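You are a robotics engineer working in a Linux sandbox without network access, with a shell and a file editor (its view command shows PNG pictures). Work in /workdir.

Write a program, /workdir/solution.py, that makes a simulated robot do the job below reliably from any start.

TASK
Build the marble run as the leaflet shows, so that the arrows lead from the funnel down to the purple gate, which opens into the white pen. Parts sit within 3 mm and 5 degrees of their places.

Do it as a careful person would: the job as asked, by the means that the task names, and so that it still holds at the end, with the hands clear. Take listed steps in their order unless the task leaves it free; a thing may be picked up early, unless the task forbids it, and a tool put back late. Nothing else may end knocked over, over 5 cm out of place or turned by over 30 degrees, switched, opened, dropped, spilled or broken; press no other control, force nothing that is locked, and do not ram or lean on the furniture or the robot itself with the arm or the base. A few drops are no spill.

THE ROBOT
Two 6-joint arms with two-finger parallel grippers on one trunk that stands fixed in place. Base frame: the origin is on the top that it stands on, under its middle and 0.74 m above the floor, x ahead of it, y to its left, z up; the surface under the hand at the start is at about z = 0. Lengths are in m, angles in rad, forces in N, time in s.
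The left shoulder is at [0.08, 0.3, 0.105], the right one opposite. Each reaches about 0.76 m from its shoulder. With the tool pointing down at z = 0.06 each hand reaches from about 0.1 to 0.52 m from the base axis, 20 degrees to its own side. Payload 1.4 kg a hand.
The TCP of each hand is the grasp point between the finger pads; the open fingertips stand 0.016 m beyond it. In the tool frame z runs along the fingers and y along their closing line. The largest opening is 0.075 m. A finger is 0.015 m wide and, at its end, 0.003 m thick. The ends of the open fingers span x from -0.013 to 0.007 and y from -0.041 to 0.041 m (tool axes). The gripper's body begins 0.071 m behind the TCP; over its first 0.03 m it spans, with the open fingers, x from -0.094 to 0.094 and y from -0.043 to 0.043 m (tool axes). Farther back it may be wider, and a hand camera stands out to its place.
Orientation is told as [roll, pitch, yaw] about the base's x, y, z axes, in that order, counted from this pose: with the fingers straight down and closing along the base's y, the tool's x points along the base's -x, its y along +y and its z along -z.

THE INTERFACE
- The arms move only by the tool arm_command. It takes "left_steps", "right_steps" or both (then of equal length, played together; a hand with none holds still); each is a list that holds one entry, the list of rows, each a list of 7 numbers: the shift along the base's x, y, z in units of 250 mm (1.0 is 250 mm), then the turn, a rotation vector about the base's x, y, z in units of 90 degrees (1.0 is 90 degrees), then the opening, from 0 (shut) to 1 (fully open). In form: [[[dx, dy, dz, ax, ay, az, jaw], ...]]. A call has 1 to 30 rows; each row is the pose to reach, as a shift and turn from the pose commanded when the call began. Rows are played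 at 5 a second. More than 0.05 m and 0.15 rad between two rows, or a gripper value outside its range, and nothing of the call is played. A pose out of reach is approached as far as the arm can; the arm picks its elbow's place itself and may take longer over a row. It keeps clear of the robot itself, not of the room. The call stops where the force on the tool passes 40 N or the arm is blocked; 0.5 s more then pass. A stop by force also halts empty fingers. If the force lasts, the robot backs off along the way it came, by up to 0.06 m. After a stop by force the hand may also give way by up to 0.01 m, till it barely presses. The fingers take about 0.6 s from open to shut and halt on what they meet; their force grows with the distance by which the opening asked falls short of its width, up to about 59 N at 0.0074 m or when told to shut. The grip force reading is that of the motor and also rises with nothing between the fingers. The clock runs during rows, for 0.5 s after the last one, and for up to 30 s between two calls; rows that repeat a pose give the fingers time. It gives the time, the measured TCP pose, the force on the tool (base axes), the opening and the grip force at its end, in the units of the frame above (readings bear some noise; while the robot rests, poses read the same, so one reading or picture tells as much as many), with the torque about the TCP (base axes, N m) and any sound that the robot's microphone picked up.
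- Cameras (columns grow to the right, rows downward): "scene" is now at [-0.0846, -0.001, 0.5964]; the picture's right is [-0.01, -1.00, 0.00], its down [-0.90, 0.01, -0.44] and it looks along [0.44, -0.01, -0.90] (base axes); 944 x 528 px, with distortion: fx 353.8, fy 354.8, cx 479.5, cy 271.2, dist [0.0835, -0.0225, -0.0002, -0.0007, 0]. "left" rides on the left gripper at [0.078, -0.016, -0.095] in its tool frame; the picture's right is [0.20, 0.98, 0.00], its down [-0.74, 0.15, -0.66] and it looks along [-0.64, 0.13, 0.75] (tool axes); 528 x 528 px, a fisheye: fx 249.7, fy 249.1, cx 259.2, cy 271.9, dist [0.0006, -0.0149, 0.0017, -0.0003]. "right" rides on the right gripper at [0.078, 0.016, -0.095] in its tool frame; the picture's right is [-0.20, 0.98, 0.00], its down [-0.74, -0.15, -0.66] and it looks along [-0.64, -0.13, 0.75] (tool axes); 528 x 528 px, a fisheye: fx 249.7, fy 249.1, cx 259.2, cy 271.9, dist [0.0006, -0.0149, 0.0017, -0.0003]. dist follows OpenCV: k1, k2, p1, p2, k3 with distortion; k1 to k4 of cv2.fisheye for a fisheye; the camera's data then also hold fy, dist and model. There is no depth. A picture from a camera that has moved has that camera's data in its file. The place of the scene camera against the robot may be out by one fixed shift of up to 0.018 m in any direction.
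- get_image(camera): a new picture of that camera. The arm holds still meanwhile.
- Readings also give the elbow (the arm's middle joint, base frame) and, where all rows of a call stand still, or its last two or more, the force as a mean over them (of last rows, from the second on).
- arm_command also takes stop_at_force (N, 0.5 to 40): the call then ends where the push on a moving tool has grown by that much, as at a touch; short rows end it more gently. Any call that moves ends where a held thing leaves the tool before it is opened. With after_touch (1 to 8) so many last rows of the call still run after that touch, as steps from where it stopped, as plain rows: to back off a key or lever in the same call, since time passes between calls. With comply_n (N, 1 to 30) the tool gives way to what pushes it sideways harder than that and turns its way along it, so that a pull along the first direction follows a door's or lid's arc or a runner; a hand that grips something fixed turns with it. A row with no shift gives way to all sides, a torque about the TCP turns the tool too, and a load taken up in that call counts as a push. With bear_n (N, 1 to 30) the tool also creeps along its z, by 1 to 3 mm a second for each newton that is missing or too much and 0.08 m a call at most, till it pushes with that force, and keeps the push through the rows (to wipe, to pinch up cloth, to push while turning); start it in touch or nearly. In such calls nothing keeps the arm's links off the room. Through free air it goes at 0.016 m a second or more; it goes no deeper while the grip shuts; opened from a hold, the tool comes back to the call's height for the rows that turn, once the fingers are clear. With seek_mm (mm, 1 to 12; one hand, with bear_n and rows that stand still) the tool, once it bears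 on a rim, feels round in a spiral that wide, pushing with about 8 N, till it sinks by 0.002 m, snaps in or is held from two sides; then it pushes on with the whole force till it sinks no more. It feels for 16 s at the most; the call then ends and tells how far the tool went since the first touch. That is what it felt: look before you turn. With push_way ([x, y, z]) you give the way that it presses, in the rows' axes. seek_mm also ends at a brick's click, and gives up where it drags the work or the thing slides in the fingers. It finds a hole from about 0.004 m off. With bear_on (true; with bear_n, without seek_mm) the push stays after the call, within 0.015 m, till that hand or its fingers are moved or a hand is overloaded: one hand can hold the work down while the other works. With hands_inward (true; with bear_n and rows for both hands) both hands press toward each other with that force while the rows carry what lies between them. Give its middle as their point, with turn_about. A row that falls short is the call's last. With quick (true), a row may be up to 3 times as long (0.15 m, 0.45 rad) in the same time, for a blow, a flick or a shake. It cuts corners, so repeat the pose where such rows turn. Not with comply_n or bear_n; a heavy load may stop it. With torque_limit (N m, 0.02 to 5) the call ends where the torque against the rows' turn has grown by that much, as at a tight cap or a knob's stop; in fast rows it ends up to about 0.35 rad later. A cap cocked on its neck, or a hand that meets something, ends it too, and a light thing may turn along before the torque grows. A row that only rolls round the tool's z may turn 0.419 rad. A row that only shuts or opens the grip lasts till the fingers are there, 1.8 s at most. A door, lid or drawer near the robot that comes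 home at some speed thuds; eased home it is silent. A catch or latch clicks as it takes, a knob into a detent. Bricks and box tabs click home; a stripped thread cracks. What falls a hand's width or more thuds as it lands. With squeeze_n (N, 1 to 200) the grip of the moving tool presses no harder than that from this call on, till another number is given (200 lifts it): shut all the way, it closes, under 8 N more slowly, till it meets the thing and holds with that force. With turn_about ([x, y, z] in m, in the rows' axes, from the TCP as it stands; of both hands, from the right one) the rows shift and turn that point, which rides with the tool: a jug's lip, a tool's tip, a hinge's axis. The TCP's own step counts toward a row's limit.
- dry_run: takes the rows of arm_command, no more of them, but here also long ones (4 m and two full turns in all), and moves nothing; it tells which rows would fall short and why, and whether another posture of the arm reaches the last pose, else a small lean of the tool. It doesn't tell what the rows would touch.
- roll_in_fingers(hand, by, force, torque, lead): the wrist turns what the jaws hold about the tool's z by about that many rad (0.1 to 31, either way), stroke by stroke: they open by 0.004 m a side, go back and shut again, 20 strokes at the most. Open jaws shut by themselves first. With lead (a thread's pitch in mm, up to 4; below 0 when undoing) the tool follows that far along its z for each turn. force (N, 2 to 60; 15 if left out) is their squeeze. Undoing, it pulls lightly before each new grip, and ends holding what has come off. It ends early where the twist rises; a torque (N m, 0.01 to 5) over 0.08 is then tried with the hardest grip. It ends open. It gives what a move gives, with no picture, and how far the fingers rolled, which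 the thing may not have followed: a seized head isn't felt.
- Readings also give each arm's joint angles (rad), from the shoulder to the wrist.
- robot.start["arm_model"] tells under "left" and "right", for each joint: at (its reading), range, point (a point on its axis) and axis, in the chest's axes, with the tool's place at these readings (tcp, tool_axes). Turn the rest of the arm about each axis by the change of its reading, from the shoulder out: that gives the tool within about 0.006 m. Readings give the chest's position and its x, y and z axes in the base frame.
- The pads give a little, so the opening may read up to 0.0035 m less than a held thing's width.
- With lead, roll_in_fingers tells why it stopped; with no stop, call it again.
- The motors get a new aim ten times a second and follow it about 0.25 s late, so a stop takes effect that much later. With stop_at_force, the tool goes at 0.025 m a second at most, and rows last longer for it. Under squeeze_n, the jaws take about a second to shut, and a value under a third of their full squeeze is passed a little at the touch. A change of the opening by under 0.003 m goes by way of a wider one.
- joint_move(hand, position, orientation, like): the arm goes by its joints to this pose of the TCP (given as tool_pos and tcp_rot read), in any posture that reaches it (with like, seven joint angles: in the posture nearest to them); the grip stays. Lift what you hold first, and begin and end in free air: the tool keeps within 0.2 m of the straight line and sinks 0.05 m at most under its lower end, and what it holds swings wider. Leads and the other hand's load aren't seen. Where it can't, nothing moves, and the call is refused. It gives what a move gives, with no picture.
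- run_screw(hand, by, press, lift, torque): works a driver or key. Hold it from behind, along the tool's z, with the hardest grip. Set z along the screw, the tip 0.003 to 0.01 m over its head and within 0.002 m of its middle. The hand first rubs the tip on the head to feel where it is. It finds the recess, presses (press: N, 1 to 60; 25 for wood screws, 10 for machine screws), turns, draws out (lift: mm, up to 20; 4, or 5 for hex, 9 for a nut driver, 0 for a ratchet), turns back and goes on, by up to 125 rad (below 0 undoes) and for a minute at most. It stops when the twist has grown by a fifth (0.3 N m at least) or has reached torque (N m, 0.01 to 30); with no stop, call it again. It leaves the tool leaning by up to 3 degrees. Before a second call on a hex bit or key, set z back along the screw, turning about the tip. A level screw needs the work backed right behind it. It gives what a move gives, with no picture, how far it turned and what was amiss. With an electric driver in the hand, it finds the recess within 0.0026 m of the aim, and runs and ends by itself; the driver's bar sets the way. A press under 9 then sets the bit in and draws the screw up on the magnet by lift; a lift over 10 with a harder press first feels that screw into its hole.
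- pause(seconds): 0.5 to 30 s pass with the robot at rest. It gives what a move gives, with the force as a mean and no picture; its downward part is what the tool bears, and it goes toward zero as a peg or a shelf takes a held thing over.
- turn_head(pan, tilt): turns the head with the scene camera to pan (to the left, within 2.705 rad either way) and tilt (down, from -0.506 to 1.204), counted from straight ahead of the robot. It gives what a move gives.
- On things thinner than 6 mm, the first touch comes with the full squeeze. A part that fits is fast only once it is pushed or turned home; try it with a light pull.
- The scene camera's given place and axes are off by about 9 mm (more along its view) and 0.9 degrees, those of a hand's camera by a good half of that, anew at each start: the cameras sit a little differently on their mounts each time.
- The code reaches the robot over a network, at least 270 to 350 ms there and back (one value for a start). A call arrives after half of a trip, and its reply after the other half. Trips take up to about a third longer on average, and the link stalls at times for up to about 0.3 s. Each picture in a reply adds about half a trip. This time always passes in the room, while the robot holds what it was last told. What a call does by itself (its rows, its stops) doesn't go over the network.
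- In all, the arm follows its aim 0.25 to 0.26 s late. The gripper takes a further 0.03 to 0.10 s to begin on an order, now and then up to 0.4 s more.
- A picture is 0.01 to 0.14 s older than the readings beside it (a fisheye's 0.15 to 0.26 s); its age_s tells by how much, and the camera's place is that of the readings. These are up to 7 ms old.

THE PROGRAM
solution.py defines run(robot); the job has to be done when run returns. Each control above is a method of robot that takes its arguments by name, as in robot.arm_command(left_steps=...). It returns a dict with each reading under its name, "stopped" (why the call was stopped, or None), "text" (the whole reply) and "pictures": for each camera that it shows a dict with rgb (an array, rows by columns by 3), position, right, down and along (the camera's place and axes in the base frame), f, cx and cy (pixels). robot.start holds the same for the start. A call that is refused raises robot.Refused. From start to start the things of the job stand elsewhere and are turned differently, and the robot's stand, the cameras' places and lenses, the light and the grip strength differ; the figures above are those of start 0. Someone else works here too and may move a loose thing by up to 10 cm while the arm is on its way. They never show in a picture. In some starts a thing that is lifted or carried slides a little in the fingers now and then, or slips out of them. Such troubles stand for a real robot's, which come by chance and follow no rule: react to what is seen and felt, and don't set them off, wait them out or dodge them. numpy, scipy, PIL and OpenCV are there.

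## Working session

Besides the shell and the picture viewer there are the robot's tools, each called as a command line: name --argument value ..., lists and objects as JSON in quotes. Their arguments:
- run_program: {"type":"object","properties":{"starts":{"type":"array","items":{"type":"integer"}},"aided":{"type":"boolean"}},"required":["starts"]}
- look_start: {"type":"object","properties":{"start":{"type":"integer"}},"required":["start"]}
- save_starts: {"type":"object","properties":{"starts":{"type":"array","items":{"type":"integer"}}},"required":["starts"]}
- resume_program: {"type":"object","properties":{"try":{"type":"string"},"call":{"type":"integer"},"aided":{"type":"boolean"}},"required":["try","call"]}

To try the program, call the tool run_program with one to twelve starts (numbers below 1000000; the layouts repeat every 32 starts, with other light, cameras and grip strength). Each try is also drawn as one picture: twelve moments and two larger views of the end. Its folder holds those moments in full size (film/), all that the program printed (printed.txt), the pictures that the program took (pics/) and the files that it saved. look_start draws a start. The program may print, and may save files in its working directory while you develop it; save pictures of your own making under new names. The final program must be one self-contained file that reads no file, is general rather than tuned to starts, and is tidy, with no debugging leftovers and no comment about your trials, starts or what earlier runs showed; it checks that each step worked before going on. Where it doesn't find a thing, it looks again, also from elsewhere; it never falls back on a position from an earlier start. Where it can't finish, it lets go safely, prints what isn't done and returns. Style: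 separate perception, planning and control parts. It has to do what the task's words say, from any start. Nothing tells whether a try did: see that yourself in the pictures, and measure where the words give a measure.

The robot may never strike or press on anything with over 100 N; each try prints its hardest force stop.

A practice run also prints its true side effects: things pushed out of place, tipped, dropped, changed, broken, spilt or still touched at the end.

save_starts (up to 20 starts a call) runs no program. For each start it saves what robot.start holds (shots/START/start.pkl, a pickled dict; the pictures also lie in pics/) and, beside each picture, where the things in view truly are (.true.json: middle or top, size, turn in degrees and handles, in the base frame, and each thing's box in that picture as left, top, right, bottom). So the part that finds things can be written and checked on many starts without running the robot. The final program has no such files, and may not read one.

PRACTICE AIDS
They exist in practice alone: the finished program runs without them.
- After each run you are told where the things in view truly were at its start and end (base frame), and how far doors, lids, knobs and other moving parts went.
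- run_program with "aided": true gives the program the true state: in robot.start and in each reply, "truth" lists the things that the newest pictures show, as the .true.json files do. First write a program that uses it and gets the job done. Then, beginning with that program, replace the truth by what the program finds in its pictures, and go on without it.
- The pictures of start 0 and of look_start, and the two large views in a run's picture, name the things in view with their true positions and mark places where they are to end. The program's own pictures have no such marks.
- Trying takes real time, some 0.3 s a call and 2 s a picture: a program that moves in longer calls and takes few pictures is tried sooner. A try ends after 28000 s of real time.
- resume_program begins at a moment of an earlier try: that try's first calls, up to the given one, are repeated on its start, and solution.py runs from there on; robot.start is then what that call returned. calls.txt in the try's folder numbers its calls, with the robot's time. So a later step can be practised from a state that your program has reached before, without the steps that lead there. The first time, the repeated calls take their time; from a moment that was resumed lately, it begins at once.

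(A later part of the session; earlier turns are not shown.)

```bash
cd /workdir/dev/src; cat 00_head.py 10_shape.py 20_kit.py
```

```text
"""Builds the marble run of the leaflet with two soft arms and three cameras.

The file has five parts: geometry and models (the kit, the arms), perception (fits those models
to pictures), planning (grasps, relays, paths), control (arm motion) and the job itself.
Lengths are in m and angles in rad; poses are 4 x 4 matrices in the base frame.
"""
import itertools
from collections import Counter
from dataclasses import dataclass, field

import cv2
import numpy as np
from scipy import ndimage
from scipy.sparse.csgraph import dijkstra
from scipy.spatial import ConvexHull
from scipy.spatial.transform import Rotation

MM = 1e-3
DEG = np.pi / 180
UP = np.array([0.0, 0.0, 1.0])
HANDS = ("left", "right")
SIDE = {"left": 1.0, "right": -1.0}


# ======================================================================================
# Geometry
# ======================================================================================

def axis_turn(axis, angle):
    """Rotation matrices about the x (0), y (1) or z (2) axis; angle may be an array."""
    angle = np.asarray(angle, float)
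    i, j = (axis + 1) % 3, (axis + 2) % 3
    out = np.zeros(angle.shape + (3, 3))
    out[..., axis, axis] = 1
    out[..., i, i] = out[..., j, j] = np.cos(angle)
    out[..., j, i] = np.sin(angle)
    out[..., i, j] = -out[..., j, i]
    return out


def frame(turn=np.eye(3), place=(0, 0, 0)):
    """Poses from rotation matrices and positions, which broadcast against each other."""
    turn, place = np.asarray(turn, float), np.asarray(place, float)
    out = np.zeros(np.broadcast_shapes(turn.shape[:-2], place.shape[:-1]) + (4, 4))
    out[..., :3, :3], out[..., :3, 3], out[..., 3, 3] = turn, place, 1
    return out


def upright(x, y, z=0.0, yaw=0.0):
    return frame(axis_turn(2, yaw), np.stack(np.broadcast_arrays(x, y, z), -1))


def inverse(pose):
    turn = np.swapaxes(pose[..., :3, :3], -1, -2)
    return frame(turn, -(turn @ pose[..., :3, 3:])[..., 0])


def carry(pose, points):
    """Points (n x 3) given in the axes of one or many poses, in the outer frame."""
    return points @ np.swapaxes(pose[..., :3, :3], -1, -2) + pose[..., None, :3, 3]


def shifted(pose, shift):
    return frame(pose[..., :3, :3], pose[..., :3, 3] + shift)


def pose_step(start, end):
    """Shift and rotation vector, in base axes, that lead from one pose to another."""
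    return np.r_[end[:3, 3] - start[:3, 3], Rotation.from_matrix(end[:3, :3] @ start[:3, :3].T).as_rotvec()]


def stepped(pose, step):
    return frame(Rotation.from_rotvec(step[3:]).as_matrix() @ pose[:3, :3], pose[:3, 3] + step[:3])


def yaw_of(pose):
    return np.arctan2(pose[..., 1, 0], pose[..., 0, 0])


def lean_of(pose):
    return np.arccos(np.clip(pose[..., 2, 2], -1, 1))


def wrap(angle):
    return (angle + np.pi) % (2 * np.pi) - np.pi


def length(vectors):
    return np.sqrt((vectors * vectors).sum(-1))


def unit(vectors):
    return vectors / np.maximum(length(vectors), 1e-12)[..., None]


def ramp(value, low, high):
    """0 at low, 1 at high and clipped beyond; low may be the larger one."""
    return np.clip((value - low) / (high - low), 0, 1)


# ======================================================================================
# Models: shapes
# ======================================================================================

COLOURS = ("none", "red", "orange", "brown", "tan", "yellow", "green", "blue", "purple",
           "white", "cream", "black", "hole")
COLOUR = {name: index for index, name in enumerate(COLOURS)}
INK = COLOUR["white"], COLOUR["black"]
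EDGE_SPACING = 1.5 * MM


class Shape:
    """A union of upright truncated cones and convex hulls, each of one colour.

    cones: (colour, x, y, z0, z1, r0, r1); hulls: (colour, corners).
    """

    def __init__(self, cones=(), hulls=()):
        self.cones = np.array([cone[1:] for cone in cones], float).reshape(-1, 6)
        self.colours = np.array([COLOUR[solid[0]] for solid in (*cones, *hulls)])
        rings = sorted({(x, y, z, r) for x, y, z0, z1, r0, r1 in self.cones for z, r in ((z0, r0), (z1, r1))})
        edges = [self._ring(*ring) for ring in rings]
        self.planes = []
        for _, corners in hulls:
            planes, creases = self._hull(np.array(corners, float))
            self.planes.append(planes)
            edges += [self._line(*crease) for crease in creases]
        self.points, self.tangents = (np.concatenate(column) for column in zip(*edges))
        self.middle = (self.points.min(0) + self.points.max(0)) / 2
        self.reach = length(self.points - self.middle).max() + MM

    @staticmethod
    def _ring(x, y, z, radius):
        angle = np.linspace(0, 2 * np.pi, max(6, int(2 * np.pi * radius / EDGE_SPACING)), endpoint=False)
        cos, sin, zero = np.cos(angle), np.sin(angle), 0 * angle
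        return np.c_[x + radius * cos, y + radius * sin, z + zero], np.c_[-sin, cos, zero]

    @staticmethod
    def _line(start, end):
        count = max(1, int(length(end - start) / EDGE_SPACING))
        along = (np.arange(count)[:, None] + 0.5) / count
        return start + along * (end - start), np.tile(unit(end - start), (count, 1))

    @staticmethod
    def _hull(corners):
        hull = ConvexHull(corners)
        creases = [corners[np.delete(face, k)] for i, face in enumerate(hull.simplices)
                   for k, j in enumerate(hull.neighbors[i])
                   if i < j and hull.equations[i, :3] @ hull.equations[j, :3] < 0.9999]
        return np.unique(hull.equations.round(8), axis=0), creases

    def edges(self, eye):
        """Points and tangents of all edges, with the cones' flanks as seen from eye."""
        edges = [(self.points, self.tangents)]
        for x, y, z0, z1, r0, r1 in self.cones:
            cos = (r0 + (r1 - r0) * (eye[2] - z0) / (z1 - z0)) / max(np.hypot(eye[0] - x, eye[1] - y), 1e-6)
            if abs(cos) < 1 and z1 - z0 > MM:
                for angle in np.arctan2(eye[1] - y, eye[0] - x) + np.arccos(cos) * np.array([-1, 1]):
                    out = np.array([np.cos(angle), np.sin(angle), 0])
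                    edges.append(self._line(np.array([x, y, z0]) + r0 * out, np.array([x, y, z1]) + r1 * out))
        return (np.concatenate(column) for column in zip(*edges))

    def cast(self, eye, rays):
        """Distance to, and colour of, what unit rays from eye meet first (inf if nothing)."""
        with np.errstate(divide="ignore", invalid="ignore"):
            hits = np.column_stack([self._cast_cones(eye, rays)]
                                   + [self._cast_hull(planes, eye, rays) for planes in self.planes])
        return hits.min(1), self.colours[hits.argmin(1)]

    def surface(self):
        """Points spread over it, just under its skin."""
        random, found = np.random.default_rng(0), []
        for eye in self.middle + 2 * self.reach * unit(random.normal(size=(24, 3))):
            rays = unit(random.uniform(self.points.min(0), self.points.max(0), (8, 3)) - eye)
            depth = self.cast(eye, rays)[0] + MM
            found += list(eye + depth[depth < np.inf, None] * rays[depth < np.inf])
        return np.array(found)

    def _cast_cones(self, eye, rays):
        x, y, z0, z1, r0, r1 = self.cones.T
        ex, ey, (dx, dy, dz) = eye[0] - x, eye[1] - y, rays.T[:, :, None]
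        slope = (r1 - r0) / (z1 - z0)
        radius = r0 + slope * (eye[2] - z0)
        a = dx * dx + dy * dy - (slope * dz) ** 2
        b = ex * dx + ey * dy - radius * slope * dz
        root = np.sqrt(b * b - a * (ex * ex + ey * ey - radius * radius))
        first = np.full(a.shape, np.inf)
        for t in ((-b - root) / a, (-b + root) / a):
            z = eye[2] + t * dz
            first = np.where((t > 0) & (t < first) & (z >= z0) & (z <= z1), t, first)
        for z, r in ((z0, r0), (z1, r1)):
            t = (z - eye[2]) / dz
            first = np.where((t > 0) & (t < first) & ((ex + t * dx) ** 2 + (ey + t * dy) ** 2 <= r * r), t, first)
        return first

    @staticmethod
    def _cast_hull(planes, eye, rays):
        rate = rays @ planes[:, :3].T + 1e-12
        t = -(planes[:, :3] @ eye + planes[:, 3]) / rate
        enter, leave = np.where(rate < 0, t, -np.inf).max(1), np.where(rate > 0, t, np.inf).min(1)
        return np.where((enter < leave) & (enter > 0), enter, np.inf)


def box(colour, xs, ys, zs):
    return colour, np.array(list(itertools.product(xs, ys, zs))) * MM


def lathe(colour, profile, x=0.0, y=0.0):
    """Cones of a turned body; profile lists (height, radius) upward, in mm."""
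    return [(colour, *(MM * np.array([x, y, z0, z1, r0, r1])))
            for (z0, r0), (z1, r1) in zip(profile, profile[1:]) if z1 > z0]


# ======================================================================================
# Models: the kit and the leaflet's design (sizes in mm)
# ======================================================================================

STOREY = 38 * MM
SPIGOT = 11 * MM
SPIGOT_WIDTH, TUBE_WIDTH = 33 * MM, 44 * MM
BOARD_TOP = 20 * MM
FIRST_FOOT = 21 * MM
PEGS = {"A": (-77.5, 58.45), "B": (57.5, 58.45), "C": (-10.0, -58.45)}
LEAFLET_LEAN = 27 * DEG

# The leaflet's steps, one storey each. A chute's arrow runs from its first peg to its second;
# the gate's spout points along the board's x, into the pen.
DESIGN = (
    (("gate", "C"), ("tube", "A"), ("tube", "B")),
    (("blue chute", "BC"), ("tube", "A")),
    (("green chute", "AB"), ("tube", "C")),
    (("yellow chute", "CA"), ("tube", "B")),
    (("red chute", "BC"), ("tube", "A")),
    (("roof", "A"), ("roof", "C"), ("funnel", "B")),
)


@dataclass(eq=False)
class Kind:
    """A sort of thing, with its origin in the middle of its foot."""
    name: str
    shape: Shape
    blocks: list           # room taken: x, y, half length, half width, corner radius, z0, z1
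    probes: dict           # colour: points that show it from any side
    search_turns: np.ndarray = field(default_factory=lambda: np.zeros(1))
    headings: tuple = ()   # turns that only a detail (arrow, spout) tells apart
    sockets: tuple = (0,)  # their places along x
    grip_width: float = TUBE_WIDTH
    grip_height: float = 24 * MM
    top_grip_width: float = SPIGOT_WIDTH
    top_grip_floor: float = 39.3 * MM  # how far down the fingertips go in a grasp at the very top
    fallen_leans: tuple = (90 * DEG, 180 * DEG)
    righting_lean: float = 27 * DEG  # let go at this lean, it surely tips back on to its foot

    @property
    def colour(self):
        return COLOURS[self.shape.colours[0]]

    @property
    def core(self):
        """Points well inside it."""
        return MM * np.array([(x + u * (half_x + 0.6 * radius), y + v * (half_y + 0.6 * radius), (z0 + z1) / 2)
                              for x, y, half_x, half_y, radius, z0, z1 in self.blocks
                              for u, v in ((0, 0), (-1, 0), (1, 0), (0, -1), (0, 1))])

    @property
    def round(self):
        return len(self.search_turns) == 1 and not self.headings

    def middle(self, pose):
        return carry(pose, self.shape.middle[None])[0]

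    def lies(self, pose):
        return lean_of(pose) > self.righting_lean + 10 * DEG

    def resting(self, turn):
        """Its pose when it touches the table at a turn, with its middle over the origin."""
        x, y, _ = turn @ [0, 0, self.shape.middle[2]]
        return frame(turn, (-x, -y, -(self.shape.points @ turn[2]).min()))

    @property
    def falls(self):
        """The poses in which it may come to lie after a fall."""
        turns = np.arange(18) * 20 * DEG if len(self.sockets) == 1 else (0, np.pi)
        return [self.resting(axis_turn(2, turn) @ axis_turn(0, lean)) for lean in self.fallen_leans
                for turn in (turns if lean < 179 * DEG else turns[:1])]


def circle(radius, z, x=0.0, y=0.0):
    return [(x + radius * np.cos(angle), y + radius * np.sin(angle), z) for angle in np.arange(8) * np.pi / 4]


def socket(x=0.0):
    return lathe("hole", [(-0.02, 17), (0.1, 17)], x)


def tube_cones(colour, x=0.0):
    return (lathe(colour, [(0, 21.9), (37, 21.9), (37, 16.4), (46.7, 16.4), (48.8, 14.8)], x)
            + lathe("hole", [(48.7, 11.4), (48.82, 11.4)], x) + socket(x))


def tube_blocks(x=0.0):
    return [(x, 0, 0, 0, 22, 0, 37), (x, 0, 0, 0, 16.5, 37, 49)]


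def tube_probes(x=0.0):
    return circle(18, 3, x) + circle(18, 35, x)


def arrow(colour, place):
    """Two thin hulls; place maps (along, across, lift) to the chute's axes."""
    shaft, head = [(-22, -2.7), (-22, 2.7), (4, -2.7), (4, 2.7)], [(4, -7), (4, 7), (22, 0)]
    return [(colour, MM * np.array([place(u, v, lift) for u, v in corners for lift in (0, 0.1)]))
            for corners in (shaft, head)]


def chute(colour):
    ink = "black" if colour == "yellow" else "white"
    hulls = [box(colour, (-52, 52), ys, zs)
             for ys, zs in (((-13.9, -10), (6, 28.6)), ((10, 13.9), (6, 28.6)), ((-10, 10), (6.1, 18)))]
    hulls += arrow(ink, lambda u, v, lift: (u, v, 18 + lift))
    hulls += arrow(ink, lambda u, v, lift: (u, 13.9 + lift, 16.7 + v))
    hulls += arrow(ink, lambda u, v, lift: (u, -13.9 - lift, 16.7 + v))
    channel = [(x, y, 26) for x in (-35, -12, 12, 35) for y in (-11, 11)]
    return Kind(colour + " chute", Shape(tube_cones(colour, -67.5) + tube_cones(colour, 67.5), hulls),
                tube_blocks(-67.5) + tube_blocks(67.5) + [(0, 0, 50, 14, 0, 6, 29)],
                {colour: tube_probes(-67.5) + tube_probes(67.5) + channel},
                np.arange(36) * 5 * DEG, (0, np.pi), (-67.5 * MM, 67.5 * MM), 28 * MM, 20 * MM)


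def gate():
    spout = [(x, y, z) for y in (-8.4, 8.4) for x, z in ((29, 12.5), (29, 14.5), (18, 14), (18, 17))]
    return Kind("gate", Shape(tube_cones("purple"), [("purple", MM * np.array(spout))]),
                tube_blocks() + [(24, 0, 5, 8.5, 0, 12, 34)], {"purple": tube_probes()},
                headings=tuple(np.arange(36) * 10 * DEG), grip_height=27 * MM)


def board():
    corner = [(0, 20), (18, 20), (20, 18.5)]
    cones = [cone for x in (-95, 95) for y in (-77, 77) for cone in lathe("brown", corner, x, y)]
    cones += [cone for x, y in PEGS.values() for cone in lathe("tan", [(20, 16), (30, 16), (32, 15.4)], x, y)]
    hulls = [("brown", np.r_[box("", (-x, x), (-y, y), (0, 18))[1], box("", (-u, u), (-v, v), (20,))[1]])
             for x, y, u, v in ((115, 77, 113.5, 77), (95, 97, 95, 95.5))]
    pen = (((16, 101), (-89.9, -86.4)), ((16, 101), (-30.8, -27.3)),
           ((16, 19.5), (-89.9, -27.3)), ((97.5, 101), (-89.9, -27.3)))
    hulls += [box("white", xs, ys, (20, 29.6)) for xs, ys in pen]
    rim = ([(x, y, 20) for x in np.linspace(-90, 90, 6) for y in (-92, 88)]
           + [(x, y, 20) for x in (-108, 108) for y in np.linspace(-70, 70, 5)])
    return Kind("board", Shape(cones, hulls),
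                [(0, 0, 95, 77, 20, 0, 20), (58.5, -58.5, 42.5, 31.5, 0, 20, 30)]
                + [(x, y, 0, 0, 16.5, 20, 32) for x, y in PEGS.values()],
                {"brown": rim, "tan": [point for x, y in PEGS.values() for point in circle(10, 32, x, y)]},
                np.arange(90) * 4 * DEG)


def leaflet():
    """The sheet faces its own -y; it is known by the brown boards drawn on it."""
    def on_sheet(u, v):
        return u, v * np.sin(LEAFLET_LEAN), v * np.cos(LEAFLET_LEAN)

    corners = [on_sheet(u, v) for u in (-210, 210) for v in (0, 303)] + [(u, 190, 0) for u in (-210, 210)]
    drawn = [(-186, 188), (-150, 203), (-132, 200), (-108, 176), (-52, 185), (-30, 170), (30, 180), (52, 167),
             (104, 175), (132, 165), (188, 172), (-188, 30), (-130, 38), (-106, 30), (-52, 38), (-18, 32),
             (58, 50), (94, 30), (94, 60), (140, 80), (186, 70), (186, 108), (120, 28)]
    steps = [(0, on_sheet(0, v)[1] + 20, 210, 20, 0, 0, on_sheet(0, v + 38)[2]) for v in range(0, 300, 38)]
    return Kind("leaflet", Shape([], [("white", MM * np.array(corners))]), steps,
                {"brown": [on_sheet(*point) for point in drawn]}, np.arange(-130, -49, 2) * DEG)


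def dish():
    corners = [point for x in (-23, 23) for y in (-23, 23) for z in (0, 22) for point in circle(12, z, x, y)]
    return Kind("dish", Shape([], [("brown", MM * np.array(corners))]), [(0, 0, 25, 25, 12, 0, 23)],
                {"brown": [(x, y, 20) for x in (-27, 0, 27) for y in (-27, 0, 27) if x or y]}, np.arange(9) * 10 * DEG)


BOARD, LEAFLET, DISH = board(), leaflet(), dish()
PARTS = {kind.name: kind for kind in (
    *map(chute, ("red", "green", "blue", "yellow")),
    gate(),
    Kind("tube", Shape(tube_cones("tan")), tube_blocks(), {"tan": tube_probes()}),
    Kind("roof", Shape(lathe("orange", [(0, 21.9), (16.5, 21.9), (40.5, 4.3)]) + socket()),
         [(0, 0, 0, 0, 22, 0, 22), (0, 0, 0, 0, 14, 22, 42)],
         {"orange": circle(18, 3) + circle(18, 15) + circle(3, 35)}, grip_height=15 * MM,
         top_grip_width=TUBE_WIDTH, top_grip_floor=9 * MM, fallen_leans=(126 * DEG,), righting_lean=45 * DEG),
    Kind("funnel", Shape(lathe("cream", [(0, 21.9), (19.5, 21.9), (31.8, 29.3), (42, 29.3)])
                         + lathe("hole", [(41.9, 25.8), (42.02, 25.8)]) + socket()),
         [(0, 0, 0, 0, 22, 0, 20), (0, 0, 0, 0, 29.5, 20, 42)], {},
         grip_width=59 * MM, grip_height=35 * MM, top_grip_width=59 * MM, top_grip_floor=33 * MM,
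         fallen_leans=(77 * DEG, 180 * DEG)),
)}

EXPECTED = Counter([BOARD, LEAFLET]
                   + [kind for kind in PARTS.values() for step in DESIGN for name, _ in step if name == kind.name]
                   + [DISH])


@dataclass(eq=False)
class Slot:
    """The place of one part in the design; part is what has been seated there."""
    kind: Kind
    storey: int
    pegs: str
    part: object = None

    @property
    def on_board(self):
        ends = MM * np.array([PEGS[peg] for peg in self.pegs])
        run = ends[-1] - ends[0]
        return upright(*ends.mean(0), FIRST_FOOT + self.storey * STOREY, np.arctan2(run[1], run[0]))

    def spigot(self, peg):
        """The point over a peg on which the seated part bears the next one."""
        return carry(self.part.pose, np.array([[self.kind.sockets[self.pegs.index(peg)], 0, STOREY]]))[0]

    def __str__(self):
        return f"{self.kind.name} on {'-'.join(self.pegs)} in storey {self.storey + 1}"
```

```bash
cd /workdir/dev/src; cat 60_control.py 65_look.py
```

```text
# ======================================================================================
# Control
# ======================================================================================

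class Setback(Exception):
    """A step did not go as planned; the job looks again and goes on from what it sees."""


def miss(pose, goal):
    """How far a pose is from a goal, with a turn counted at the distance of a part's end."""
    step = pose_step(pose, goal)
    return np.hypot(length(step[:3]), 60 * MM * length(step[3:]))


class Arm:
    """Moves one arm, allowing for its soft and sticky joints."""
    ROW_UNITS = np.repeat([0.25, np.pi / 2], 3)
    STILL = 0.4e-3  # joint changes below this are not worth making
    URGE = 0.02     # the most by which a joint is aimed beyond its usual lag

    def __init__(self, robot, hand):
        self.robot, self.hand = robot, hand
        self.readings = robot.start
        self.aimed = tool_pose(robot.start, hand.name)
        self.in_step = False  # whether aimed is exactly what the robot holds as its command
        self.opening = FULL_OPENING
        self.way = np.zeros(6)  # in which each joint moved last

    def _note(self, readings):
        self.readings = readings
        self.hand.moved_to(tool_pose(readings, self.hand.name))
        self.hand.width = readings[self.hand.name + "_grip_width"]

    def get_in_step(self):
        """In free air, makes the present pose the commanded one."""
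        if not self.in_step:
            name = self.hand.name
            place, turn, joints = (list(self.readings[f"{name}_{key}"])
                                   for key in ("tool_pos", "tcp_rot", "joint angles"))
            self.aimed = tool_pose(self.readings, name)
            self._note(self.robot.joint_move(hand=name, position=place, orientation=turn, like=joints))
            self.in_step = True

    def rest(self):
        """Lets the arm and the fingers come to rest after a mishap, which may also have changed its command."""
        self._note(self.robot.pause(seconds=0.5))
        self.in_step = False

    def _play(self, aims):
        """Plays poses as rows, with more in between where they lie too far apart."""
        poses = [self.aimed]
        for aim in aims:
            start, step = poses[-1], pose_step(poses[-1], aim)
            count = 1 + int(max(length(step[:3]) / 0.048, length(step[3:]) / 0.145))
            poses += [stepped(start, step * (i + 1) / count) for i in range(count)]
        for first in range(1, len(poses), 30):
            batch = poses[first:first + 30]
            rows = [[*(pose_step(self.aimed, pose) / self.ROW_UNITS).tolist(), self.opening / FULL_OPENING]
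                    for pose in batch]
            self._note(self.robot.arm_command(**{self.hand.name + "_steps": [rows]}))
            self.aimed = batch[-1]
            stopped, text = self.readings["stopped"], self.readings["text"]
            if stopped or "out of reach" in text or "would meet" in text:
                self.aimed, self.in_step = tool_pose(self.readings, self.hand.name), False
                self.way = np.zeros(6)
                raise Setback(f"the {self.hand.name} arm stopped short: {stopped or 'out of reach'}")

    def follow(self, path, push=np.zeros(3), extra=0.0):
        """Leads the arm along rows of joint readings, aiming extra beyond them; push is a force to end with."""
        joints, aims = self.hand.joints, []
        for row in path:
            moving = np.abs(row - joints) > self.STILL
            self.way, joints = np.where(moving, np.sign(row - joints), self.way), np.where(moving, row, joints)
            aims.append(row + self.way * FRICTION_LAG + extra)
        if push.any():
            links = self.hand.links(path[-1])
            give = joint_twists(links).T @ np.r_[push, np.cross(links[-1, :3, 3], push)] / STIFFNESS
            aims += [aims[-1] + share * give for share in (0.5, 1.0)]
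        self._play(self.hand.read_pose(np.array(aims + aims[-1:])))

    def straight(self, *goals, stride=15 * MM, push=np.zeros(3), extra=0.0):
        """Takes the hand in straight lines through some true poses."""
        hand, poses = self.hand, []
        for start, goal in zip((hand.pose, *goals), goals):
            step, count = pose_step(start, goal), 1 + int(miss(start, goal) / stride)
            poses += [stepped(start, step * (i + 1) / count) for i in range(count)]
        path = hand.solve(np.array(poses))
        if not (np.minimum(path - JOINT_LOW, JOINT_HIGH - path) > 0).all():
            raise Setback(f"the {hand.name} hand cannot go straight to its aim")
        self.follow(path + hand.slack - np.clip(hand.slack - (path - hand.joints), -BACKLASH, BACKLASH), push, extra)

    def reach(self, goal, tolerance, tries=4):
        """Goes straight to a true pose, and again while it is not there, urging the joints that fell short."""
        extra = np.zeros(6)
        for leniency in 1.3 ** np.arange(tries):
            if miss(self.hand.pose, goal) > leniency * tolerance:
                self.straight(goal, extra=extra)
                short = self.hand.solve(goal) - self.hand.joints
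                extra = np.clip(extra + 0.6 * short, -self.URGE, self.URGE) * (short * self.way > 0)

    def relax(self):
        """Takes the push off whatever the hand touches, without moving it."""
        self.way = np.zeros(6)
        self.follow([self.hand.joints])

    def set_opening(self, opening):
        if abs(opening - self.opening) > 3 * MM:
            self.opening = opening
            self._play([self.aimed])


class Arms(dict):
    """Both arms, by their hands; moves them through free air."""

    def __init__(self, robot, planner):
        super().__init__((hand, Arm(robot, hand)) for hand in planner.world.hands.values())
        self.planner = planner

    def travel(self, hand, joints, load=None):
        path = self.planner.route(hand, joints, max(hand.width, self[hand].opening), load)
        if path is None:
            raise Setback(f"no free way for the {hand.name} arm")
        self[hand].follow(path)

    def park(self, hand, swing=0.0):
        parked = PARKED + [swing, 0, 0, 0, 0, 0]
        if np.abs(hand.joints - parked).max() > 0.05:
            self.travel(hand, parked)
        self[hand].get_in_step()

    def park_both(self):
        """Parks the arm that is out of its place first."""
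        for hand in sorted(self, key=lambda hand: -np.abs(hand.joints - PARKED).max()):
            self.park(hand)

    def unfold(self):
        """Raises both arms from their start, out of the scene camera's view."""
        for hand, arm in self.items():
            arm.get_in_step()
            for goal in (np.r_[hand.joints[0], PARKED[1:]], PARKED):
                arm.follow(np.linspace(hand.joints, goal, 2 + int(np.abs(goal - hand.joints).max() / 0.08))[1:])


# ======================================================================================
# The job: taking looks
# ======================================================================================

# Swing of each parked arm, then the head's pan and tilt; between them they show the whole table.
OUTLOOKS = ((0.0, 0.0, 1.0), (-0.5, 0.0, 1.0), (-0.5, 0.6, 1.0), (-0.5, -0.6, 1.0), (0.7, 0.0, 1.15))
SCOUTED = ((0.2, 0.05), (0.4, 0.0), (0.5, 0.25), (0.35, 0.5), (0.1, 0.5))  # x, and y to the hand's side


class Lookout:
    """Brings the cameras to where they see what has to be known."""

    def __init__(self, robot, world, planner, arms):
        self.robot, self.world, self.planner, self.arms = robot, world, planner, arms
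        self.calibrated = set()  # hands
        self.head = None         # its pan and tilt
        self.searched = None     # what was still missing after the last full search

    def picture(self, camera):
        return self.world.take_in(camera, self.robot.get_image(camera=camera)["pictures"][camera])

    def look(self, hand):
        return self.world.fit(self.picture(hand.name))

    def scene(self, outlook):
        """Takes a picture with the scene camera, with the arms out of its way."""
        swing, *head = outlook
        for hand in self.arms:
            self.arms.park(hand, swing * SIDE[hand.name])
        if head != self.head:
            self.robot.turn_head(pan=head[0], tilt=head[1])
            self.head = head
        return self.picture("scene")

    def disbelieve(self, thing, sight):
        """Gives up a part that a close look does not bear out; the same look may show where it is now."""
        self.world.mirages.append((thing.kind, thing.middle))
        self.world.forget(thing)
        self.world.complete(sight)
        raise Setback(f"the {thing.kind.name} is not to be seen where it was")

    def all_found(self):
        """Whether nothing is missing but what a full search has just failed to find."""
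        missing = self.world.missing() - Counter([DISH])
        return not missing or missing == self.searched

    def survey(self):
        """Brings the belief up to date with the table, looking from elsewhere for what is missing."""
        world, doubted, traces = self.world, [], []
        for outlook in OUTLOOKS:
            sight = self.scene(outlook)
            if not world.things:
                world.table_y = table_edges(sight.picture, inverse(sight.camera.pose))
            else:
                world.fit(sight)
            if world.all_of(BOARD) and not sight.confirms(world.board):
                world.follow_board(sight)
            for thing in filter(sight.denies, world.loose_parts()):
                print(f"The {thing.kind.name} is no longer where it was.")
                world.forget(thing)
            doubted += [slot.part for slot in world.slots if sight.denies(slot.part) and slot.part not in doubted]
            world.complete(sight)
            if self.all_found():
                break
            traces += [(strength, kind, point) for kind in world.missing() if kind in world.lost and kind.probes
                       for strength, point in world.traces(sight, kind)]
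        self.arms.park_both()
        if not world.all_of(BOARD):
            raise Setback("the board is not to be seen")
        for thing in doubted:
            self.verify(thing)
        for _, kind, point in sorted(traces, key=lambda trace: -trace[0])[:12]:
            if kind in world.missing() and not world.disproved(kind, point, 30 * MM):
                self.hunt(kind, point)
        for hand in self.arms:
            self.scout(hand)
        self.searched = world.missing() - Counter([DISH])

    def scout(self, hand):
        """While a part is missing, looks for it with a hand's camera, first where it was last."""
        world = self.world
        last = [world.lost[kind] * [1, 1, 0] for kind in world.missing() if kind in world.lost]
        for point in last + [np.array([x, y * SIDE[hand.name], 0]) for x, y in SCOUTED]:
            if self.all_found() or not set(world.missing()) & set(PARTS.values()):
                break
            self.calibrate(hand)
            if sight := self.look_at(hand, point, 0.15):
                world.complete(sight)
        self.arms.park(hand)

    def hunt(self, kind, point):
        """Looks from several sides at a place where a part may lie in any way at all; whether it is there."""
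        world, found = self.world, False
        quarry = Quarry(kind, point, world.taken())
        for hand in self.hands_for(point):
            earlier = []
            while len(earlier) < 3 and (sight := self.look_at(hand, point, 0.11, earlier)):
                earlier.append(hand.camera.pose[:3, 3])
                world.note(sight, quarry)
            pose = quarry.locate() if len(earlier) == 3 else None
            found = pose is not None and world.adopt(sight, kind, pose)
            if found:
                self.look_at(hand, kind.middle(pose), 0.09, earlier[-1:])
                break
        if not found:
            world.mirages.append((kind, point))
        self.arms.park_both()
        return found

    def hands_for(self, point):
        """Yields the hands that may look at a point, the handier first, with the other one parked."""
        for hand in sorted(self.arms, key=lambda hand: abs(length(point - ARM_FOOT[hand.name]) - 0.3)):
            self.arms.park_both()
            self.calibrate(hand)
            yield hand

    def close_look(self, thing):
        for hand in self.hands_for(thing.middle):
            if sight := self.look_at(hand, thing.middle, 0.1):
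                return sight
        return None

    def verify(self, thing):
        """Looks from near by at a seated part that the scene camera did not see in its place."""
        sight = self.close_look(thing)
        if sight and sight.denies(thing):
            self.disbelieve(thing, sight)
        self.arms.park_both()

    def examine(self, thing):
        """Finds a part anew from near by, after a mishap that may have left it lying or leaning."""
        world, kind, point = self.world, thing.kind, thing.middle
        thing.stance_known = True
        if sight := self.close_look(thing):
            world.forget(thing)
            known = list(world.things)
            world.complete(sight)
            for anew in [anew for anew in world.all_of(kind) if anew not in known]:
                anew.stance_known = anew.pose[2, 3] < MM and sight.support[anew] > 0.75
                if anew.stance_known:
                    return
                point = anew.middle
                world.forget(anew)
            if not self.hunt(kind, point):
                raise Setback(f"the {kind.name} is not to be seen where it seemed to be")

    def look_at(self, hand, point, distance, shunned=()):
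        """Takes a look with a hand's camera, if possible not from the shunned places; None if there is no view."""
        margin = (15 if hand in self.calibrated else 45) * MM
        joints = self.planner.vantage(hand, point, distance, margin, shunned)
        path = None if joints is None else self.planner.route(hand, joints, FULL_OPENING)
        if path is None:
            return None
        self.arms[hand].set_opening(FULL_OPENING)
        self.arms[hand].follow(path)
        return self.look(hand)

    def calibrate(self, hand):
        """Learns where a hand truly is from a few looks at known things, before it comes near any."""
        if hand not in self.calibrated:
            parts = sorted((thing for thing in self.world.things if thing.kind in PARTS.values()),
                           key=lambda thing: length(thing.pose[:2, 3] - [0.32, 0.2 * SIDE[hand.name]]))
            earlier = []
            for thing in parts[:1] + [self.world.board] + parts[1:3]:
                self.look_at(hand, thing.pose[:3, 3], 0.1, earlier)
                earlier.append(hand.camera.pose[:3, 3])
            self.calibrated.add(hand)

    def inspect(self, hand, thing, turn_doubt):
        """Looks at a chute or the gate from near by until it is sure which way it points."""
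        point, earlier = carry(thing.pose, 20 * MM * UP[None])[0], []
        for _ in range(6):
            if thing.heading_known and thing.doubt[5] < turn_doubt:
                break
            spout_seen = thing.votes.any() and len(thing.kind.sockets) == 1
            behind_spout = [point - thing.pose[:3, 0] + UP] * (2 if spout_seen else 0)
            thing.blur(NUDGE * (thing.parent is None))
            sight = self.look_at(hand, point, 0.06, earlier + behind_spout)
            if sight is None:
                break
            if sight.denies(thing):
                self.disbelieve(thing, sight)
            earlier.append(hand.camera.pose[:3, 3])
            self.world.judge_heading(sight, thing)
            self.world.fit(sight)

    def find_heading(self, thing):
        for hand in self.hands_for(thing.middle):
            self.inspect(hand, thing, 3.0 * DEG)
            if thing.heading_known:
                break
        thing.heading_known = True

    def recheck_heading(self, sight, thing):
        """Lets one more look judge which way a part points."""
        if thing.kind.headings:
            before = thing.pose
            self.world.judge_heading(sight, thing, least=25 * DEG)
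            thing.heading_known = True
            if miss(before, thing.pose) > 10 * MM:
                raise Setback(f"the {thing.kind.name} points another way than it seemed to")
```

```bash
cd /workdir/dev/src; cat 67_carry.py 70_job.py
```

```text
# ======================================================================================
# The job: carrying one part
# ======================================================================================

HOVER = SPIGOT + 7 * MM
SEATING_PUSH = -6.0 * UP
DRAW_IN = 0.4 * MM  # by which an arm draws a part toward its foot as it presses
SEAT_SEARCH = MM * np.array([(0, 0, 0), (0, 0, 0)] + circle(1.6, 0)[::2])
GAP_TOLERANCE = 2.5 * MM
GATE_TOLERANCE = 2.5 * DEG
EMPTY = 10 * MM  # shut fingers that read less hold nothing
MAX_DETOURS = 5  # carries in a row that fill no slot


class Carrier:
    """Takes a part and seats it or puts it down, checking each stage by sight and touch."""

    def __init__(self, world, planner, arms, lookout):
        self.world, self.planner, self.arms, self.lookout = world, planner, arms, lookout
        self.detours = 0
        self.aimed_at = None  # hand and pose of the last hold that was chosen
        self.way_out = None   # hand, opening and way that lead off the part that the fingers are at

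    def perform(self, move):
        self.take(move)
        if move.slot:
            self.seat(move)
        elif move.goal is None:
            self.unload(move.hand, move.thing)
        else:
            self.put_down(move)

    def choose_hold(self, hand, thing, holds, width, on_tower):
        choice = self.planner.best_hold(hand, thing, holds, width, on_tower)
        if choice is None:
            raise Setback(f"the {hand.name} hand has no room at the {thing.kind.name}")
        self.aimed_at = hand, choice[0]
        return choice

    def grip(self, move, hold):
        """Shuts the fingers on a part and gives its pose in the hand's axes.

        Fingertips that catch the shoulder under a spigot try once more, a little higher.
        """
        hand, thing, arm = move.hand, move.thing, self.arms[move.hand]
        opening = arm.opening
        for goal in (hold, shifted(hold, MM * thing.pose[:3, 2])):
            arm.set_opening(opening)
            arm.reach(goal, 1.5 * MM)
            if miss(hand.pose, goal) > 6 * MM:
                raise Setback(f"the fingers did not get around the {thing.kind.name}")
            local = inverse(hand.pose) @ thing.pose
            arm.set_opening(0.0)
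            if move.width == SPIGOT_WIDTH and hand.width > TUBE_WIDTH - 3 * MM:
                move.width = TUBE_WIDTH
            if abs(hand.width + PAD_GIVE - move.width) <= 3 * MM:
                return local
            if not move.width == SPIGOT_WIDTH < hand.width:
                break
        raise Setback(f"the fingers did not close on the {thing.kind.name}")

    def take(self, move):
        """Goes to a part, finds it anew from near by, grips it and lifts it."""
        hand, thing, arm = move.hand, move.thing, self.arms[move.hand]
        on_tower = thing.pose[2, 3] > FIRST_FOOT / 2
        hold, way = self.choose_hold(hand, thing, (thing.pose @ move.grasp)[None], move.width, on_tower)
        arm.set_opening(way.opening(move.width))
        self.arms.travel(hand, hand.solve(way.entry(hold)))
        thing.blur(NUDGE)
        for _ in range(3):
            sight = self.lookout.look(hand)
            if not sight.confirms(thing):
                self.lookout.disbelieve(thing, sight)
            hold = thing.pose @ move.grasp
            if miss(hand.pose, way.entry(hold)) < 6 * MM:
                break
            arm.reach(way.entry(hold), 2 * MM)
        self.lookout.recheck_heading(sight, thing)
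        arm.reach(way.entry(hold), 3 * MM, tries=2)
        self.way_out = hand, arm.opening, way
        thing.stance_known = False
        local, yaw_doubt = self.grip(move, hold), thing.doubt[5]
        local[1, 3] = inverse(move.grasp)[1, 3]
        thing.attach(hand, local, IN_HAND)
        thing.stance_known = True
        thing.blur(np.r_[0, 0, 0, 0, 0, yaw_doubt * (not thing.kind.round)], local[:3, :3])
        self.way_out = None
        arm.straight(shifted(hand.pose, way.lift(on_tower)))
        self.check_load(hand, thing)

    def check_load(self, hand, thing, doubt=1.0, insist=True):
        """Sees how a part lies in the fingers now."""
        thing.blur(doubt * IN_HAND)
        sight = self.lookout.picture(hand.name)
        if hand.width < EMPTY:
            raise Setback(f"the {thing.kind.name} has slipped out of the fingers")
        self.world.follow_slide(sight, thing)
        if not self.world.fit(sight).confirms(thing) and insist:
            raise Setback(f"the {thing.kind.name} is not in the fingers as it should be")
        return sight

    def bring(self, move):
        """Carries the held part over its goal; gives the turn of a round part there, and the way."""
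        hand, thing, on_tower = move.hand, move.thing, move.slot is not None
        goal = self.world.seat_of(move.slot) if on_tower else move.goal
        turns = upright(0, 0, 0, (yaw_of(move.goal) - yaw_of(goal) + AROUND) if thing.kind.round else np.zeros(1))
        hold, way = self.choose_hold(hand, thing, goal @ turns @ inverse(thing.local), move.width, on_tower)
        turn = inverse(goal) @ hold @ thing.local
        self.arms.travel(hand, hand.solve(shifted(hold, way.lift(on_tower))), thing)
        sight, tower = self.check_load(hand, thing, insist=on_tower), self.world.tower()
        if on_tower and any(map(sight.denies, tower)) and not any(map(sight.confirms, tower)):
            raise Setback("the board is not to be seen where it was")
        return turn, way

    def put_down(self, move):
        """Sets the held part down on the table."""
        hand, thing, arm = move.hand, move.thing, self.arms[move.hand]
        turn, way = self.bring(move)
        hold = move.goal @ turn @ inverse(thing.local)
        arm.reach(shifted(hold, 5 * MM * UP), 2 * MM)
        arm.straight(hold, stride=4 * MM, push=-3.0 * UP)
        self.let_go(move, way, thing.pose if thing.fallen else upright(*thing.pose[:2, 3], 0, yaw_of(thing.pose)))
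        sight = self.lookout.look(hand)
        if not sight.confirms(thing):
            self.lookout.disbelieve(thing, sight)
        self.detours += 1
        if self.detours > MAX_DETOURS:
            raise Setback("the parts are only being moved about")

    def unload(self, hand, thing):
        move = self.planner.unloading(hand, thing)
        if move is None:
            raise Setback(f"there is no free place for the {thing.kind.name}")
        self.put_down(move)

    def plumb_shift(self, hand, slot):
        """How far aside of its spigots a part is pressed home, so that their play does not add up."""
        place = self.world.place_of(slot)[:3, 3]
        outward = unit((place - ARM_FOOT[hand.name]) * [1, 1, 0])
        return np.clip(place - self.world.seat_of(slot)[:3, 3], -MM, MM) * [1, 1, 0] + DRAW_IN * outward

    def lower_on(self, move, turn, aside):
        """One try at putting the held part on its spigots; gives how far aside it came down if it meets a rim."""
        hand, thing, slot, arm = move.hand, move.thing, move.slot, self.arms[move.hand]

        def hold(height, aside=0.0):
            return shifted(self.world.seat_of(slot) @ turn, aside + height * UP) @ inverse(thing.local)

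        for _ in range(3):
            arm.straight(hold(HOVER), stride=5 * MM)
            self.check_load(hand, thing, 0.5)
            if miss(hand.pose, hold(HOVER)) < 4 * MM:
                break
        plumb = self.plumb_shift(hand, slot)
        arm.straight(hold(SPIGOT + 1.5 * MM, aside), hold(2 * MM, aside + plumb), stride=2.2 * MM)
        if self.world.gap_under(thing, slot) < 7 * MM:
            arm.straight(hold(0.0, plumb), stride=4 * MM, push=SEATING_PUSH)
        arm.relax()
        thing.blur(0.7 * IN_HAND)
        self.lookout.look(hand)
        if self.world.gap_under(thing, slot) < 4.5 * MM:
            return None
        astray = (thing.pose[:3, 3] - self.world.seat_of(slot)[:3, 3] - aside) * [1, 1, 0]
        arm.straight(shifted(hand.pose, (hold(HOVER + 8 * MM) - hand.pose)[2, 3] * UP), stride=6 * MM)
        return astray

    def seat(self, move):
        """Puts the held part on its spigots, feeling around for them if need be, and lets go."""
        turn, way = self.bring(move)
        trim = np.zeros(3)
        for aside in SEAT_SEARCH:
            astray = self.lower_on(move, turn, aside + trim)
            if astray is None:
                break
            trim = np.clip(0.5 * (trim - astray), -1.5 * MM, 1.5 * MM)
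        else:
            raise Setback(f"the {move.thing.kind.name} would not go on to its spigot")
        self.let_go(move, way, self.world.settled(move.thing, move.slot))
        if move.slot in self.world.slots:
            self.check_seat(move.hand, move.thing, move.slot)

    def let_go(self, move, way, pose):
        hand, arm = move.hand, self.arms[move.hand]
        arm.relax()
        move.thing.attach(None, pose, (1.5 if move.slot else 3.0) * NUDGE)
        self.way_out = hand, way.opening(move.width), way
        self.back_off()

    def back_off(self):
        (hand, opening, way), self.way_out = self.way_out, None
        self.arms[hand].set_opening(opening)
        self.arms[hand].straight(way.entry(hand.pose))

    def check_seat(self, hand, thing, slot):
        """Measures how a part sits that has been let go; unless it sits right, it stays a loose one."""
        board, turnable = self.world.board, bool(thing.kind.headings) and len(slot.pegs) == 1

        def attach(sigma):
            thing.attach(board, inverse(board.pose) @ self.world.settled(thing, slot), sigma)

        try:
            attach(spread((0.7, 0.7, 2.0), (1.0, 1.0, 3.0 if turnable else 0.3)))
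            board.blur(spread((0.5, 0.5, 0), (0, 0, 0.2)))
            sight = self.lookout.look(hand)
            if sight.denies(thing):
                raise Setback(f"the {thing.kind.name} did not stay in its place")
            self.lookout.recheck_heading(sight, thing)
            if self.world.gap_under(thing, slot) > GAP_TOLERANCE:
                raise Setback(f"the {thing.kind.name} does not sit down fully")
            if turnable:
                self.lookout.inspect(hand, thing, 0.8 * DEG)
                thing.heading_known = True
                if abs(wrap(yaw_of(thing.pose) - yaw_of(self.world.place_of(slot)))) > GATE_TOLERANCE:
                    raise Setback(f"the {thing.kind.name} is not turned right")
        except Setback:
            thing.attach(None, thing.pose, spread(1.0, 0.7))
            raise
        attach(spread(0.3, (0.3, 0.3, 1.0 if turnable else 0.15)))
        slot.part, self.detours = thing, 0

    def withdraw(self):
        """Gets both hands empty and away from the work, whatever they were doing."""
        if self.way_out:
            self.back_off()
        for thing in [thing for thing in self.world.things if isinstance(thing.parent, Hand)]:
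            hand = thing.parent
            if hand.width < EMPTY:
                self.world.forget(thing)
            else:
                self.unload(hand, thing)
        self.arms.park_both()


# ======================================================================================
# The job: the whole
# ======================================================================================

MAX_SETBACKS = 10  # in a row
MAX_STEPS = 120


class Job:
    """Looks, plans one carry, makes it and looks again, until every slot is filled."""

    def __init__(self, robot):
        self.robot = robot
        self.world = World(robot.start)
        self.planner = Planner(self.world)
        self.arms = Arms(robot, self.planner)
        self.lookout = Lookout(robot, self.world, self.planner, self.arms)
        self.carrier = Carrier(self.world, self.planner, self.arms, self.lookout)
        self.built = False

    def advance(self, slots):
        """Takes the next step toward filling these slots: a look that is still needed, or else a carry."""
        for thing in self.world.loose_parts():
            if not thing.stance_known:
                self.lookout.examine(thing)
                return
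            if not thing.heading_known and thing.kind in [slot.kind for slot in slots]:
                self.lookout.find_heading(thing)
                return
        move = self.planner.next_move(slots)
        if move is None:
            raise Setback("no way to go on with the " + ", ".join(map(str, slots)))
        if move.hand not in self.lookout.calibrated:
            self.lookout.calibrate(move.hand)
        elif not move.thing.heading_known:
            self.lookout.find_heading(move.thing)
        else:
            self.carrier.perform(move)

    def step(self):
        self.carrier.withdraw()
        self.lookout.survey()
        if slots := self.world.open_slots():
            self.advance(slots)
        else:
            self.built = True

    def attempt(self, action):
        """Whether an action went through; a setback is told and noted for the plans that follow."""
        self.carrier.aimed_at = None
        try:
            action()
            return True
        except (Setback, self.robot.Refused, np.linalg.LinAlgError) as setback:
            print(f"Setback: {setback}.")
        if self.carrier.aimed_at:
            self.planner.failures.append(self.carrier.aimed_at)
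        self.lookout.searched = None
        for arm in self.arms.values():
            arm.rest()
        return False

    def give_up(self):
        """Sets down what the hands hold, takes them away and tells what is left to do."""
        left = [f"the {slot}" for slot in self.world.slots if slot.part is None] or ["the last check"]
        if not any(self.attempt(self.carrier.withdraw) for _ in range(3)):
            left.append("clearing the hands")
        print("Not done:", ", ".join(left))

    def run(self):
        self.attempt(self.arms.unfold)
        setbacks = 0
        for _ in range(MAX_STEPS):
            setbacks = 0 if self.attempt(self.step) else setbacks + 1
            if self.built or setbacks == MAX_SETBACKS:
                break
        if self.built:
            print("The marble run is built.")
        else:
            self.give_up()


def run(robot):
    Job(robot).run()
```

```bash
cd /workdir; awk '$1>=60 && $1<=106' /tmp/t138.txt | cut -c1-200; echo; awk '$1>=150 && $1<=175' /tmp/t138.txt | cut -c1-200
```

```text
60   look take/perform tub:0.95/145 blu:0.96/235
61 l take/perform 2 P [ 203.6 -101.9   85.3] F [-1. -1.  0.] q [-1.21, 0.46, -0.15, -0.58, -0.03, -0.14] w73.8  
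62 l grip/take 6 P [ 207.8 -121.3   30.6] F [-1. -0.  1.] q [-1.22, 0.57, -0.1, -0.74, -0.03, -0.13] w73.8  
63 l grip/take 2 P [ 207.1 -120.3   27.2] F [ 0. -0.  1.] q [-1.22, 0.57, -0.09, -0.75, -0.03, -0.13] w73.8  
64 l set_opening/grip 1 P [ 207.1 -120.2   26.7] F [1. 2. 1.] q [-1.22, 0.57, -0.09, -0.75, -0.03, -0.14] w42.4  
65 l take/perform 5 P [ 207.4 -119.1   76.3] F [-0.  1. -2.] q [-1.21, 0.56, -0.27, -0.54, -0.03, -0.14] w42.4  
66   look check_load/take tub:0.80/157 blu:0.94/188
67 l bring/seat 15 P [410.8  76.7  83.3] F [ 0. -0.  1.] q [-0.56, 0.44, -0.12, -0.58, 0.03, 0.02] w42.4  
68   look check_load/bring tub:0.77/143 boa:0.96/178
69 l lower_on/seat 5 P [408.6  74.1  65.4] F [0. 1. 1.] q [-0.57, 0.45, -0.06, -0.65, 0.04, 0.03] w42.4  
70   look check_load/lower_on tub:0.76/144 boa:0.94/169
71 l lower_on/seat 9 P [409.4  72.5  50.7] F [0. 1. 1.] q [-0.57, 0.46, -0.02, -0.7, 0.04, 0.03] w42.4  
72 l lower_on/seat 4 P [408.9  73.6  47.5] F [-1.  0.  8.] q [-0.57, 0.47, -0.01, -0.71, 0.04, 0.03] w42.4  
73 l relax/lower_on 2 P [409.4  73.2  47.5] F [ 2. -3.  2.] q [-0.57, 0.47, -0.01, -0.71, 0.04, 0.03] w42.4  
74   look lower_on/seat tub:0.76/158 boa:0.99/135
75 l relax/let_go 2 P [409.2  73.1  47.5] F [ 0. -0. -0.] q [-0.57, 0.47, -0.01, -0.71, 0.04, 0.03] w42.4  
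76 l set_opening/back_off 1 P [409.2  73.1  47.4] F [ 2. -1. -1.] q [-0.57, 0.47, -0.01, -0.71, 0.04, 0.03] w73.6  
77 l back_off/let_go 6 P [391.4  83.7  99.8] F [-0.  0. -2.] q [-0.58, 0.37, -0.08, -0.54, 0.04, 0.04] w73.6  
78   look check_seat/seat tub:0.92/147 boa:0.99/237
79 l park/park_both 21 P [303.7 302.1 608.8] F [ 0. -2. -0.] q [-0.03, -0.37, -0.63, -0.76, 0.04, -0.02] w73.6  
80   scene 17 
80 MOVE right gate [149.   86.2   0. ] -> gate on C in storey 1 tilt 30 cost 0.9
81   scene 17 
81 MOVE right gate [149.1  86.2   0. ] -> gate on C in storey 1 tilt 30 cost 0.9
82 r take/perform 24 P [140.3  54.4  84.6] F [0. 0. 1.] q [1.35, 0.06, 0.4, -0.98, -0.01, -0.02] w75.2  
83   look take/perform gat:0.90/152 tub:0.94/81
84 r take/perform 2 P [139.5  53.4  78.9] F [-0. -3. -3.] q [1.37, 0.07, 0.39, -0.95, -0.0, -0.04] w75.2  
85 r take/perform 2 P [140.2  56.8  81.9] F [-1. -2. -1.] q [1.36, 0.07, 0.37, -0.94, -0.0, -0.04] w75.2  
86   look take/perform gat:0.90/152 tub:0.94/85
87 r grip/take 5 P [147.7  84.4  30.5] F [-0. -1.  0.] q [1.35, 0.23, 0.4, -1.13, -0.0, -0.03] w75.2  
88 r set_opening/grip 1 P [147.8  84.4  30.5] F [-1. -2. -1.] q [1.35, 0.23, 0.4, -1.13, 0.0, -0.03] w42.7  
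89 r take/perform 5 P [148.7  82.1  81.2] F [-0.  0. -2.] q [1.35, 0.18, 0.24, -0.91, 0.0, -0.03] w42.7  
90   look check_load/take gat:0.51/166 tub:0.98/26
91 r bring/seat 10 P [295.6 129.8  87.4] F [-4. -5. -3.] q [1.04, 0.8, -0.75, -0.28, 0.32, 0.86] w42.7  
92   look check_load/bring gat:0.59/167 boa:0.94/223
93 r lower_on/seat 5 P [293.7 130.5  67.9] F [3. 4. 1.] q [1.05, 0.79, -0.65, -0.36, 0.31, 0.87] w42.7  
94   look check_load/lower_on gat:0.59/167 boa:0.66/167
95 r lower_on/seat 8 P [293.5 131.5  63.7] F [3. 4. 5.] q [1.05, 0.76, -0.58, -0.42, 0.31, 0.86] w42.7  
96 r relax/lower_on 2 P [293.7 131.4  64. ] F [3. 3. 2.] q [1.05, 0.76, -0.58, -0.43, 0.31, 0.86] w42.7  
97   look lower_on/seat gat:0.64/170 boa:0.75/165
98 r lower_on/seat 4 P [293.4 130.5  78.4] F [-2. -3. -1.] q [1.05, 0.77, -0.65, -0.35, 0.31, 0.87] w42.7  
99 r lower_on/seat 3 P [293.8 130.7  71. ] F [0. 0. 2.] q [1.05, 0.77, -0.63, -0.38, 0.3, 0.86] w42.7  
100   look check_load/lower_on gat:0.61/178 boa:0.70/175
101 r lower_on/seat 9 P [293.4 131.6  63.7] F [2. 2. 5.] q [1.05, 0.76, -0.58, -0.42, 0.31, 0.87] w42.7  
102 r relax/lower_on 2 P [293.5 131.8  64.3] F [1. 1. 2.] q [1.05, 0.76, -0.58, -0.42, 0.31, 0.86] w42.7  
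103   look lower_on/seat gat:0.61/183 boa:0.72/159
104 r lower_on/seat 4 P [293.3 129.6  75.7] F [-2. -3. -2.] q [1.05, 0.77, -0.64, -0.36, 0.31, 0.87] w42.7  
105 r lower_on/seat 3 P [293.6 130.2  71.4] F [-0. -1.  1.] q [1.05, 0.78, -0.64, -0.37, 0.31, 0.87] w42.7  
106   look check_load/lower_on gat:0.57/185 boa:0.69/171

150   look check_load/bring gat:0.77/159 boa:0.89/242
151 l lower_on/seat 5 P [291.4 140.9  70.8] F [ 1. -0.  1.] q [-0.64, 0.1, 0.35, -0.48, -0.12, -0.94] w42.9  
152   look check_load/lower_on gat:0.69/164 boa:0.84/240
153 l lower_on/seat 9 P [291.  140.3  54.1] F [-0.  0.  0.] q [-0.65, 0.12, 0.4, -0.54, -0.12, -0.94] w42.9  
154 l lower_on/seat 4 P [290.6 140.5  51.8] F [ 2.  1. 10.] q [-0.65, 0.13, 0.4, -0.54, -0.12, -0.94] w42.9  
155 l relax/lower_on 2 P [290.7 140.4  51.7] F [-1.  1. -1.] q [-0.65, 0.12, 0.41, -0.55, -0.12, -0.94] w42.9  
156   look lower_on/seat gat:0.69/162 boa:0.91/215
157 l relax/let_go 2 P [290.6 140.5  51.5] F [-1.  0. -1.] q [-0.65, 0.12, 0.4, -0.55, -0.12, -0.94] w42.9  
158 l set_opening/back_off 1 P [290.6 140.5  51.5] F [-0.  0.  1.] q [-0.65, 0.12, 0.4, -0.55, -0.12, -0.94] w73.9  
159 l back_off/let_go 6 P [289.1 150.  108.2] F [-1. -1. -1.] q [-0.62, 0.07, 0.24, -0.32, -0.12, -0.96] w73.9  
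160   look check_seat/seat gat:0.93/155 boa:0.81/220
161 l look_at/inspect 11 P [271.  143.6 102.5] F [-1.  0. -2.] q [-0.61, 0.02, 0.32, -0.41, 0.06, 0.29] w73.9  
162   look look_at/inspect gat:0.93/157 boa:0.90/220
162   look inspect/check_seat gat:0.92/158 boa:0.94/221
163 l look_at/inspect 14 P [287.8 131.3 102.3] F [-2.  1. -1.] q [-0.49, 0.05, 0.3, -0.26, 0.02, 1.75] w73.9  
164   look look_at/inspect gat:0.86/166 boa:0.96/247
164   look inspect/check_seat gat:0.86/163 boa:0.96/247
165 l look_at/inspect 22 P [263.2 186.5  78.1] F [ 1. -1.  1.] q [-0.2, -0.6, 1.02, -1.02, -0.59, -0.68] w73.9  
166   look look_at/inspect gat:0.71/124 boa:0.50/232
166   look inspect/check_seat gat:0.72/124 boa:0.49/232
167 l look_at/inspect 16 P [247.6 116.4  79.6] F [-1.  2. -1.] q [-1.03, 0.0, 0.48, -0.4, 0.69, 1.49] w73.9  
168   look look_at/inspect gat:0.78/133 boa:0.69/256
168   look inspect/check_seat gat:0.78/134 boa:0.69/258
169 SETBACK the left arm stopped short: out of reach
169 l look_at/inspect 9 P [230.5 147.5  68.4] F [ 0. -1.  1.] q [-1.08, -0.73, 1.2, -1.19, 0.66, 0.52] w73.9  ["left hand out of reach, approached as far as the arm can: row 8 (row 8: the arm would me
172 l park/park_both 26 P [308.  310.9 609.4] F [-1. -2. -4.] q [-0.01, -0.35, -0.63, -0.77, 0.03, -0.01] w73.9  
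175   scene 17 
175 MOVE left gate [290.7 138.4  20.5] -> gate on C in storey 1 tilt -20 cost 3.2
```

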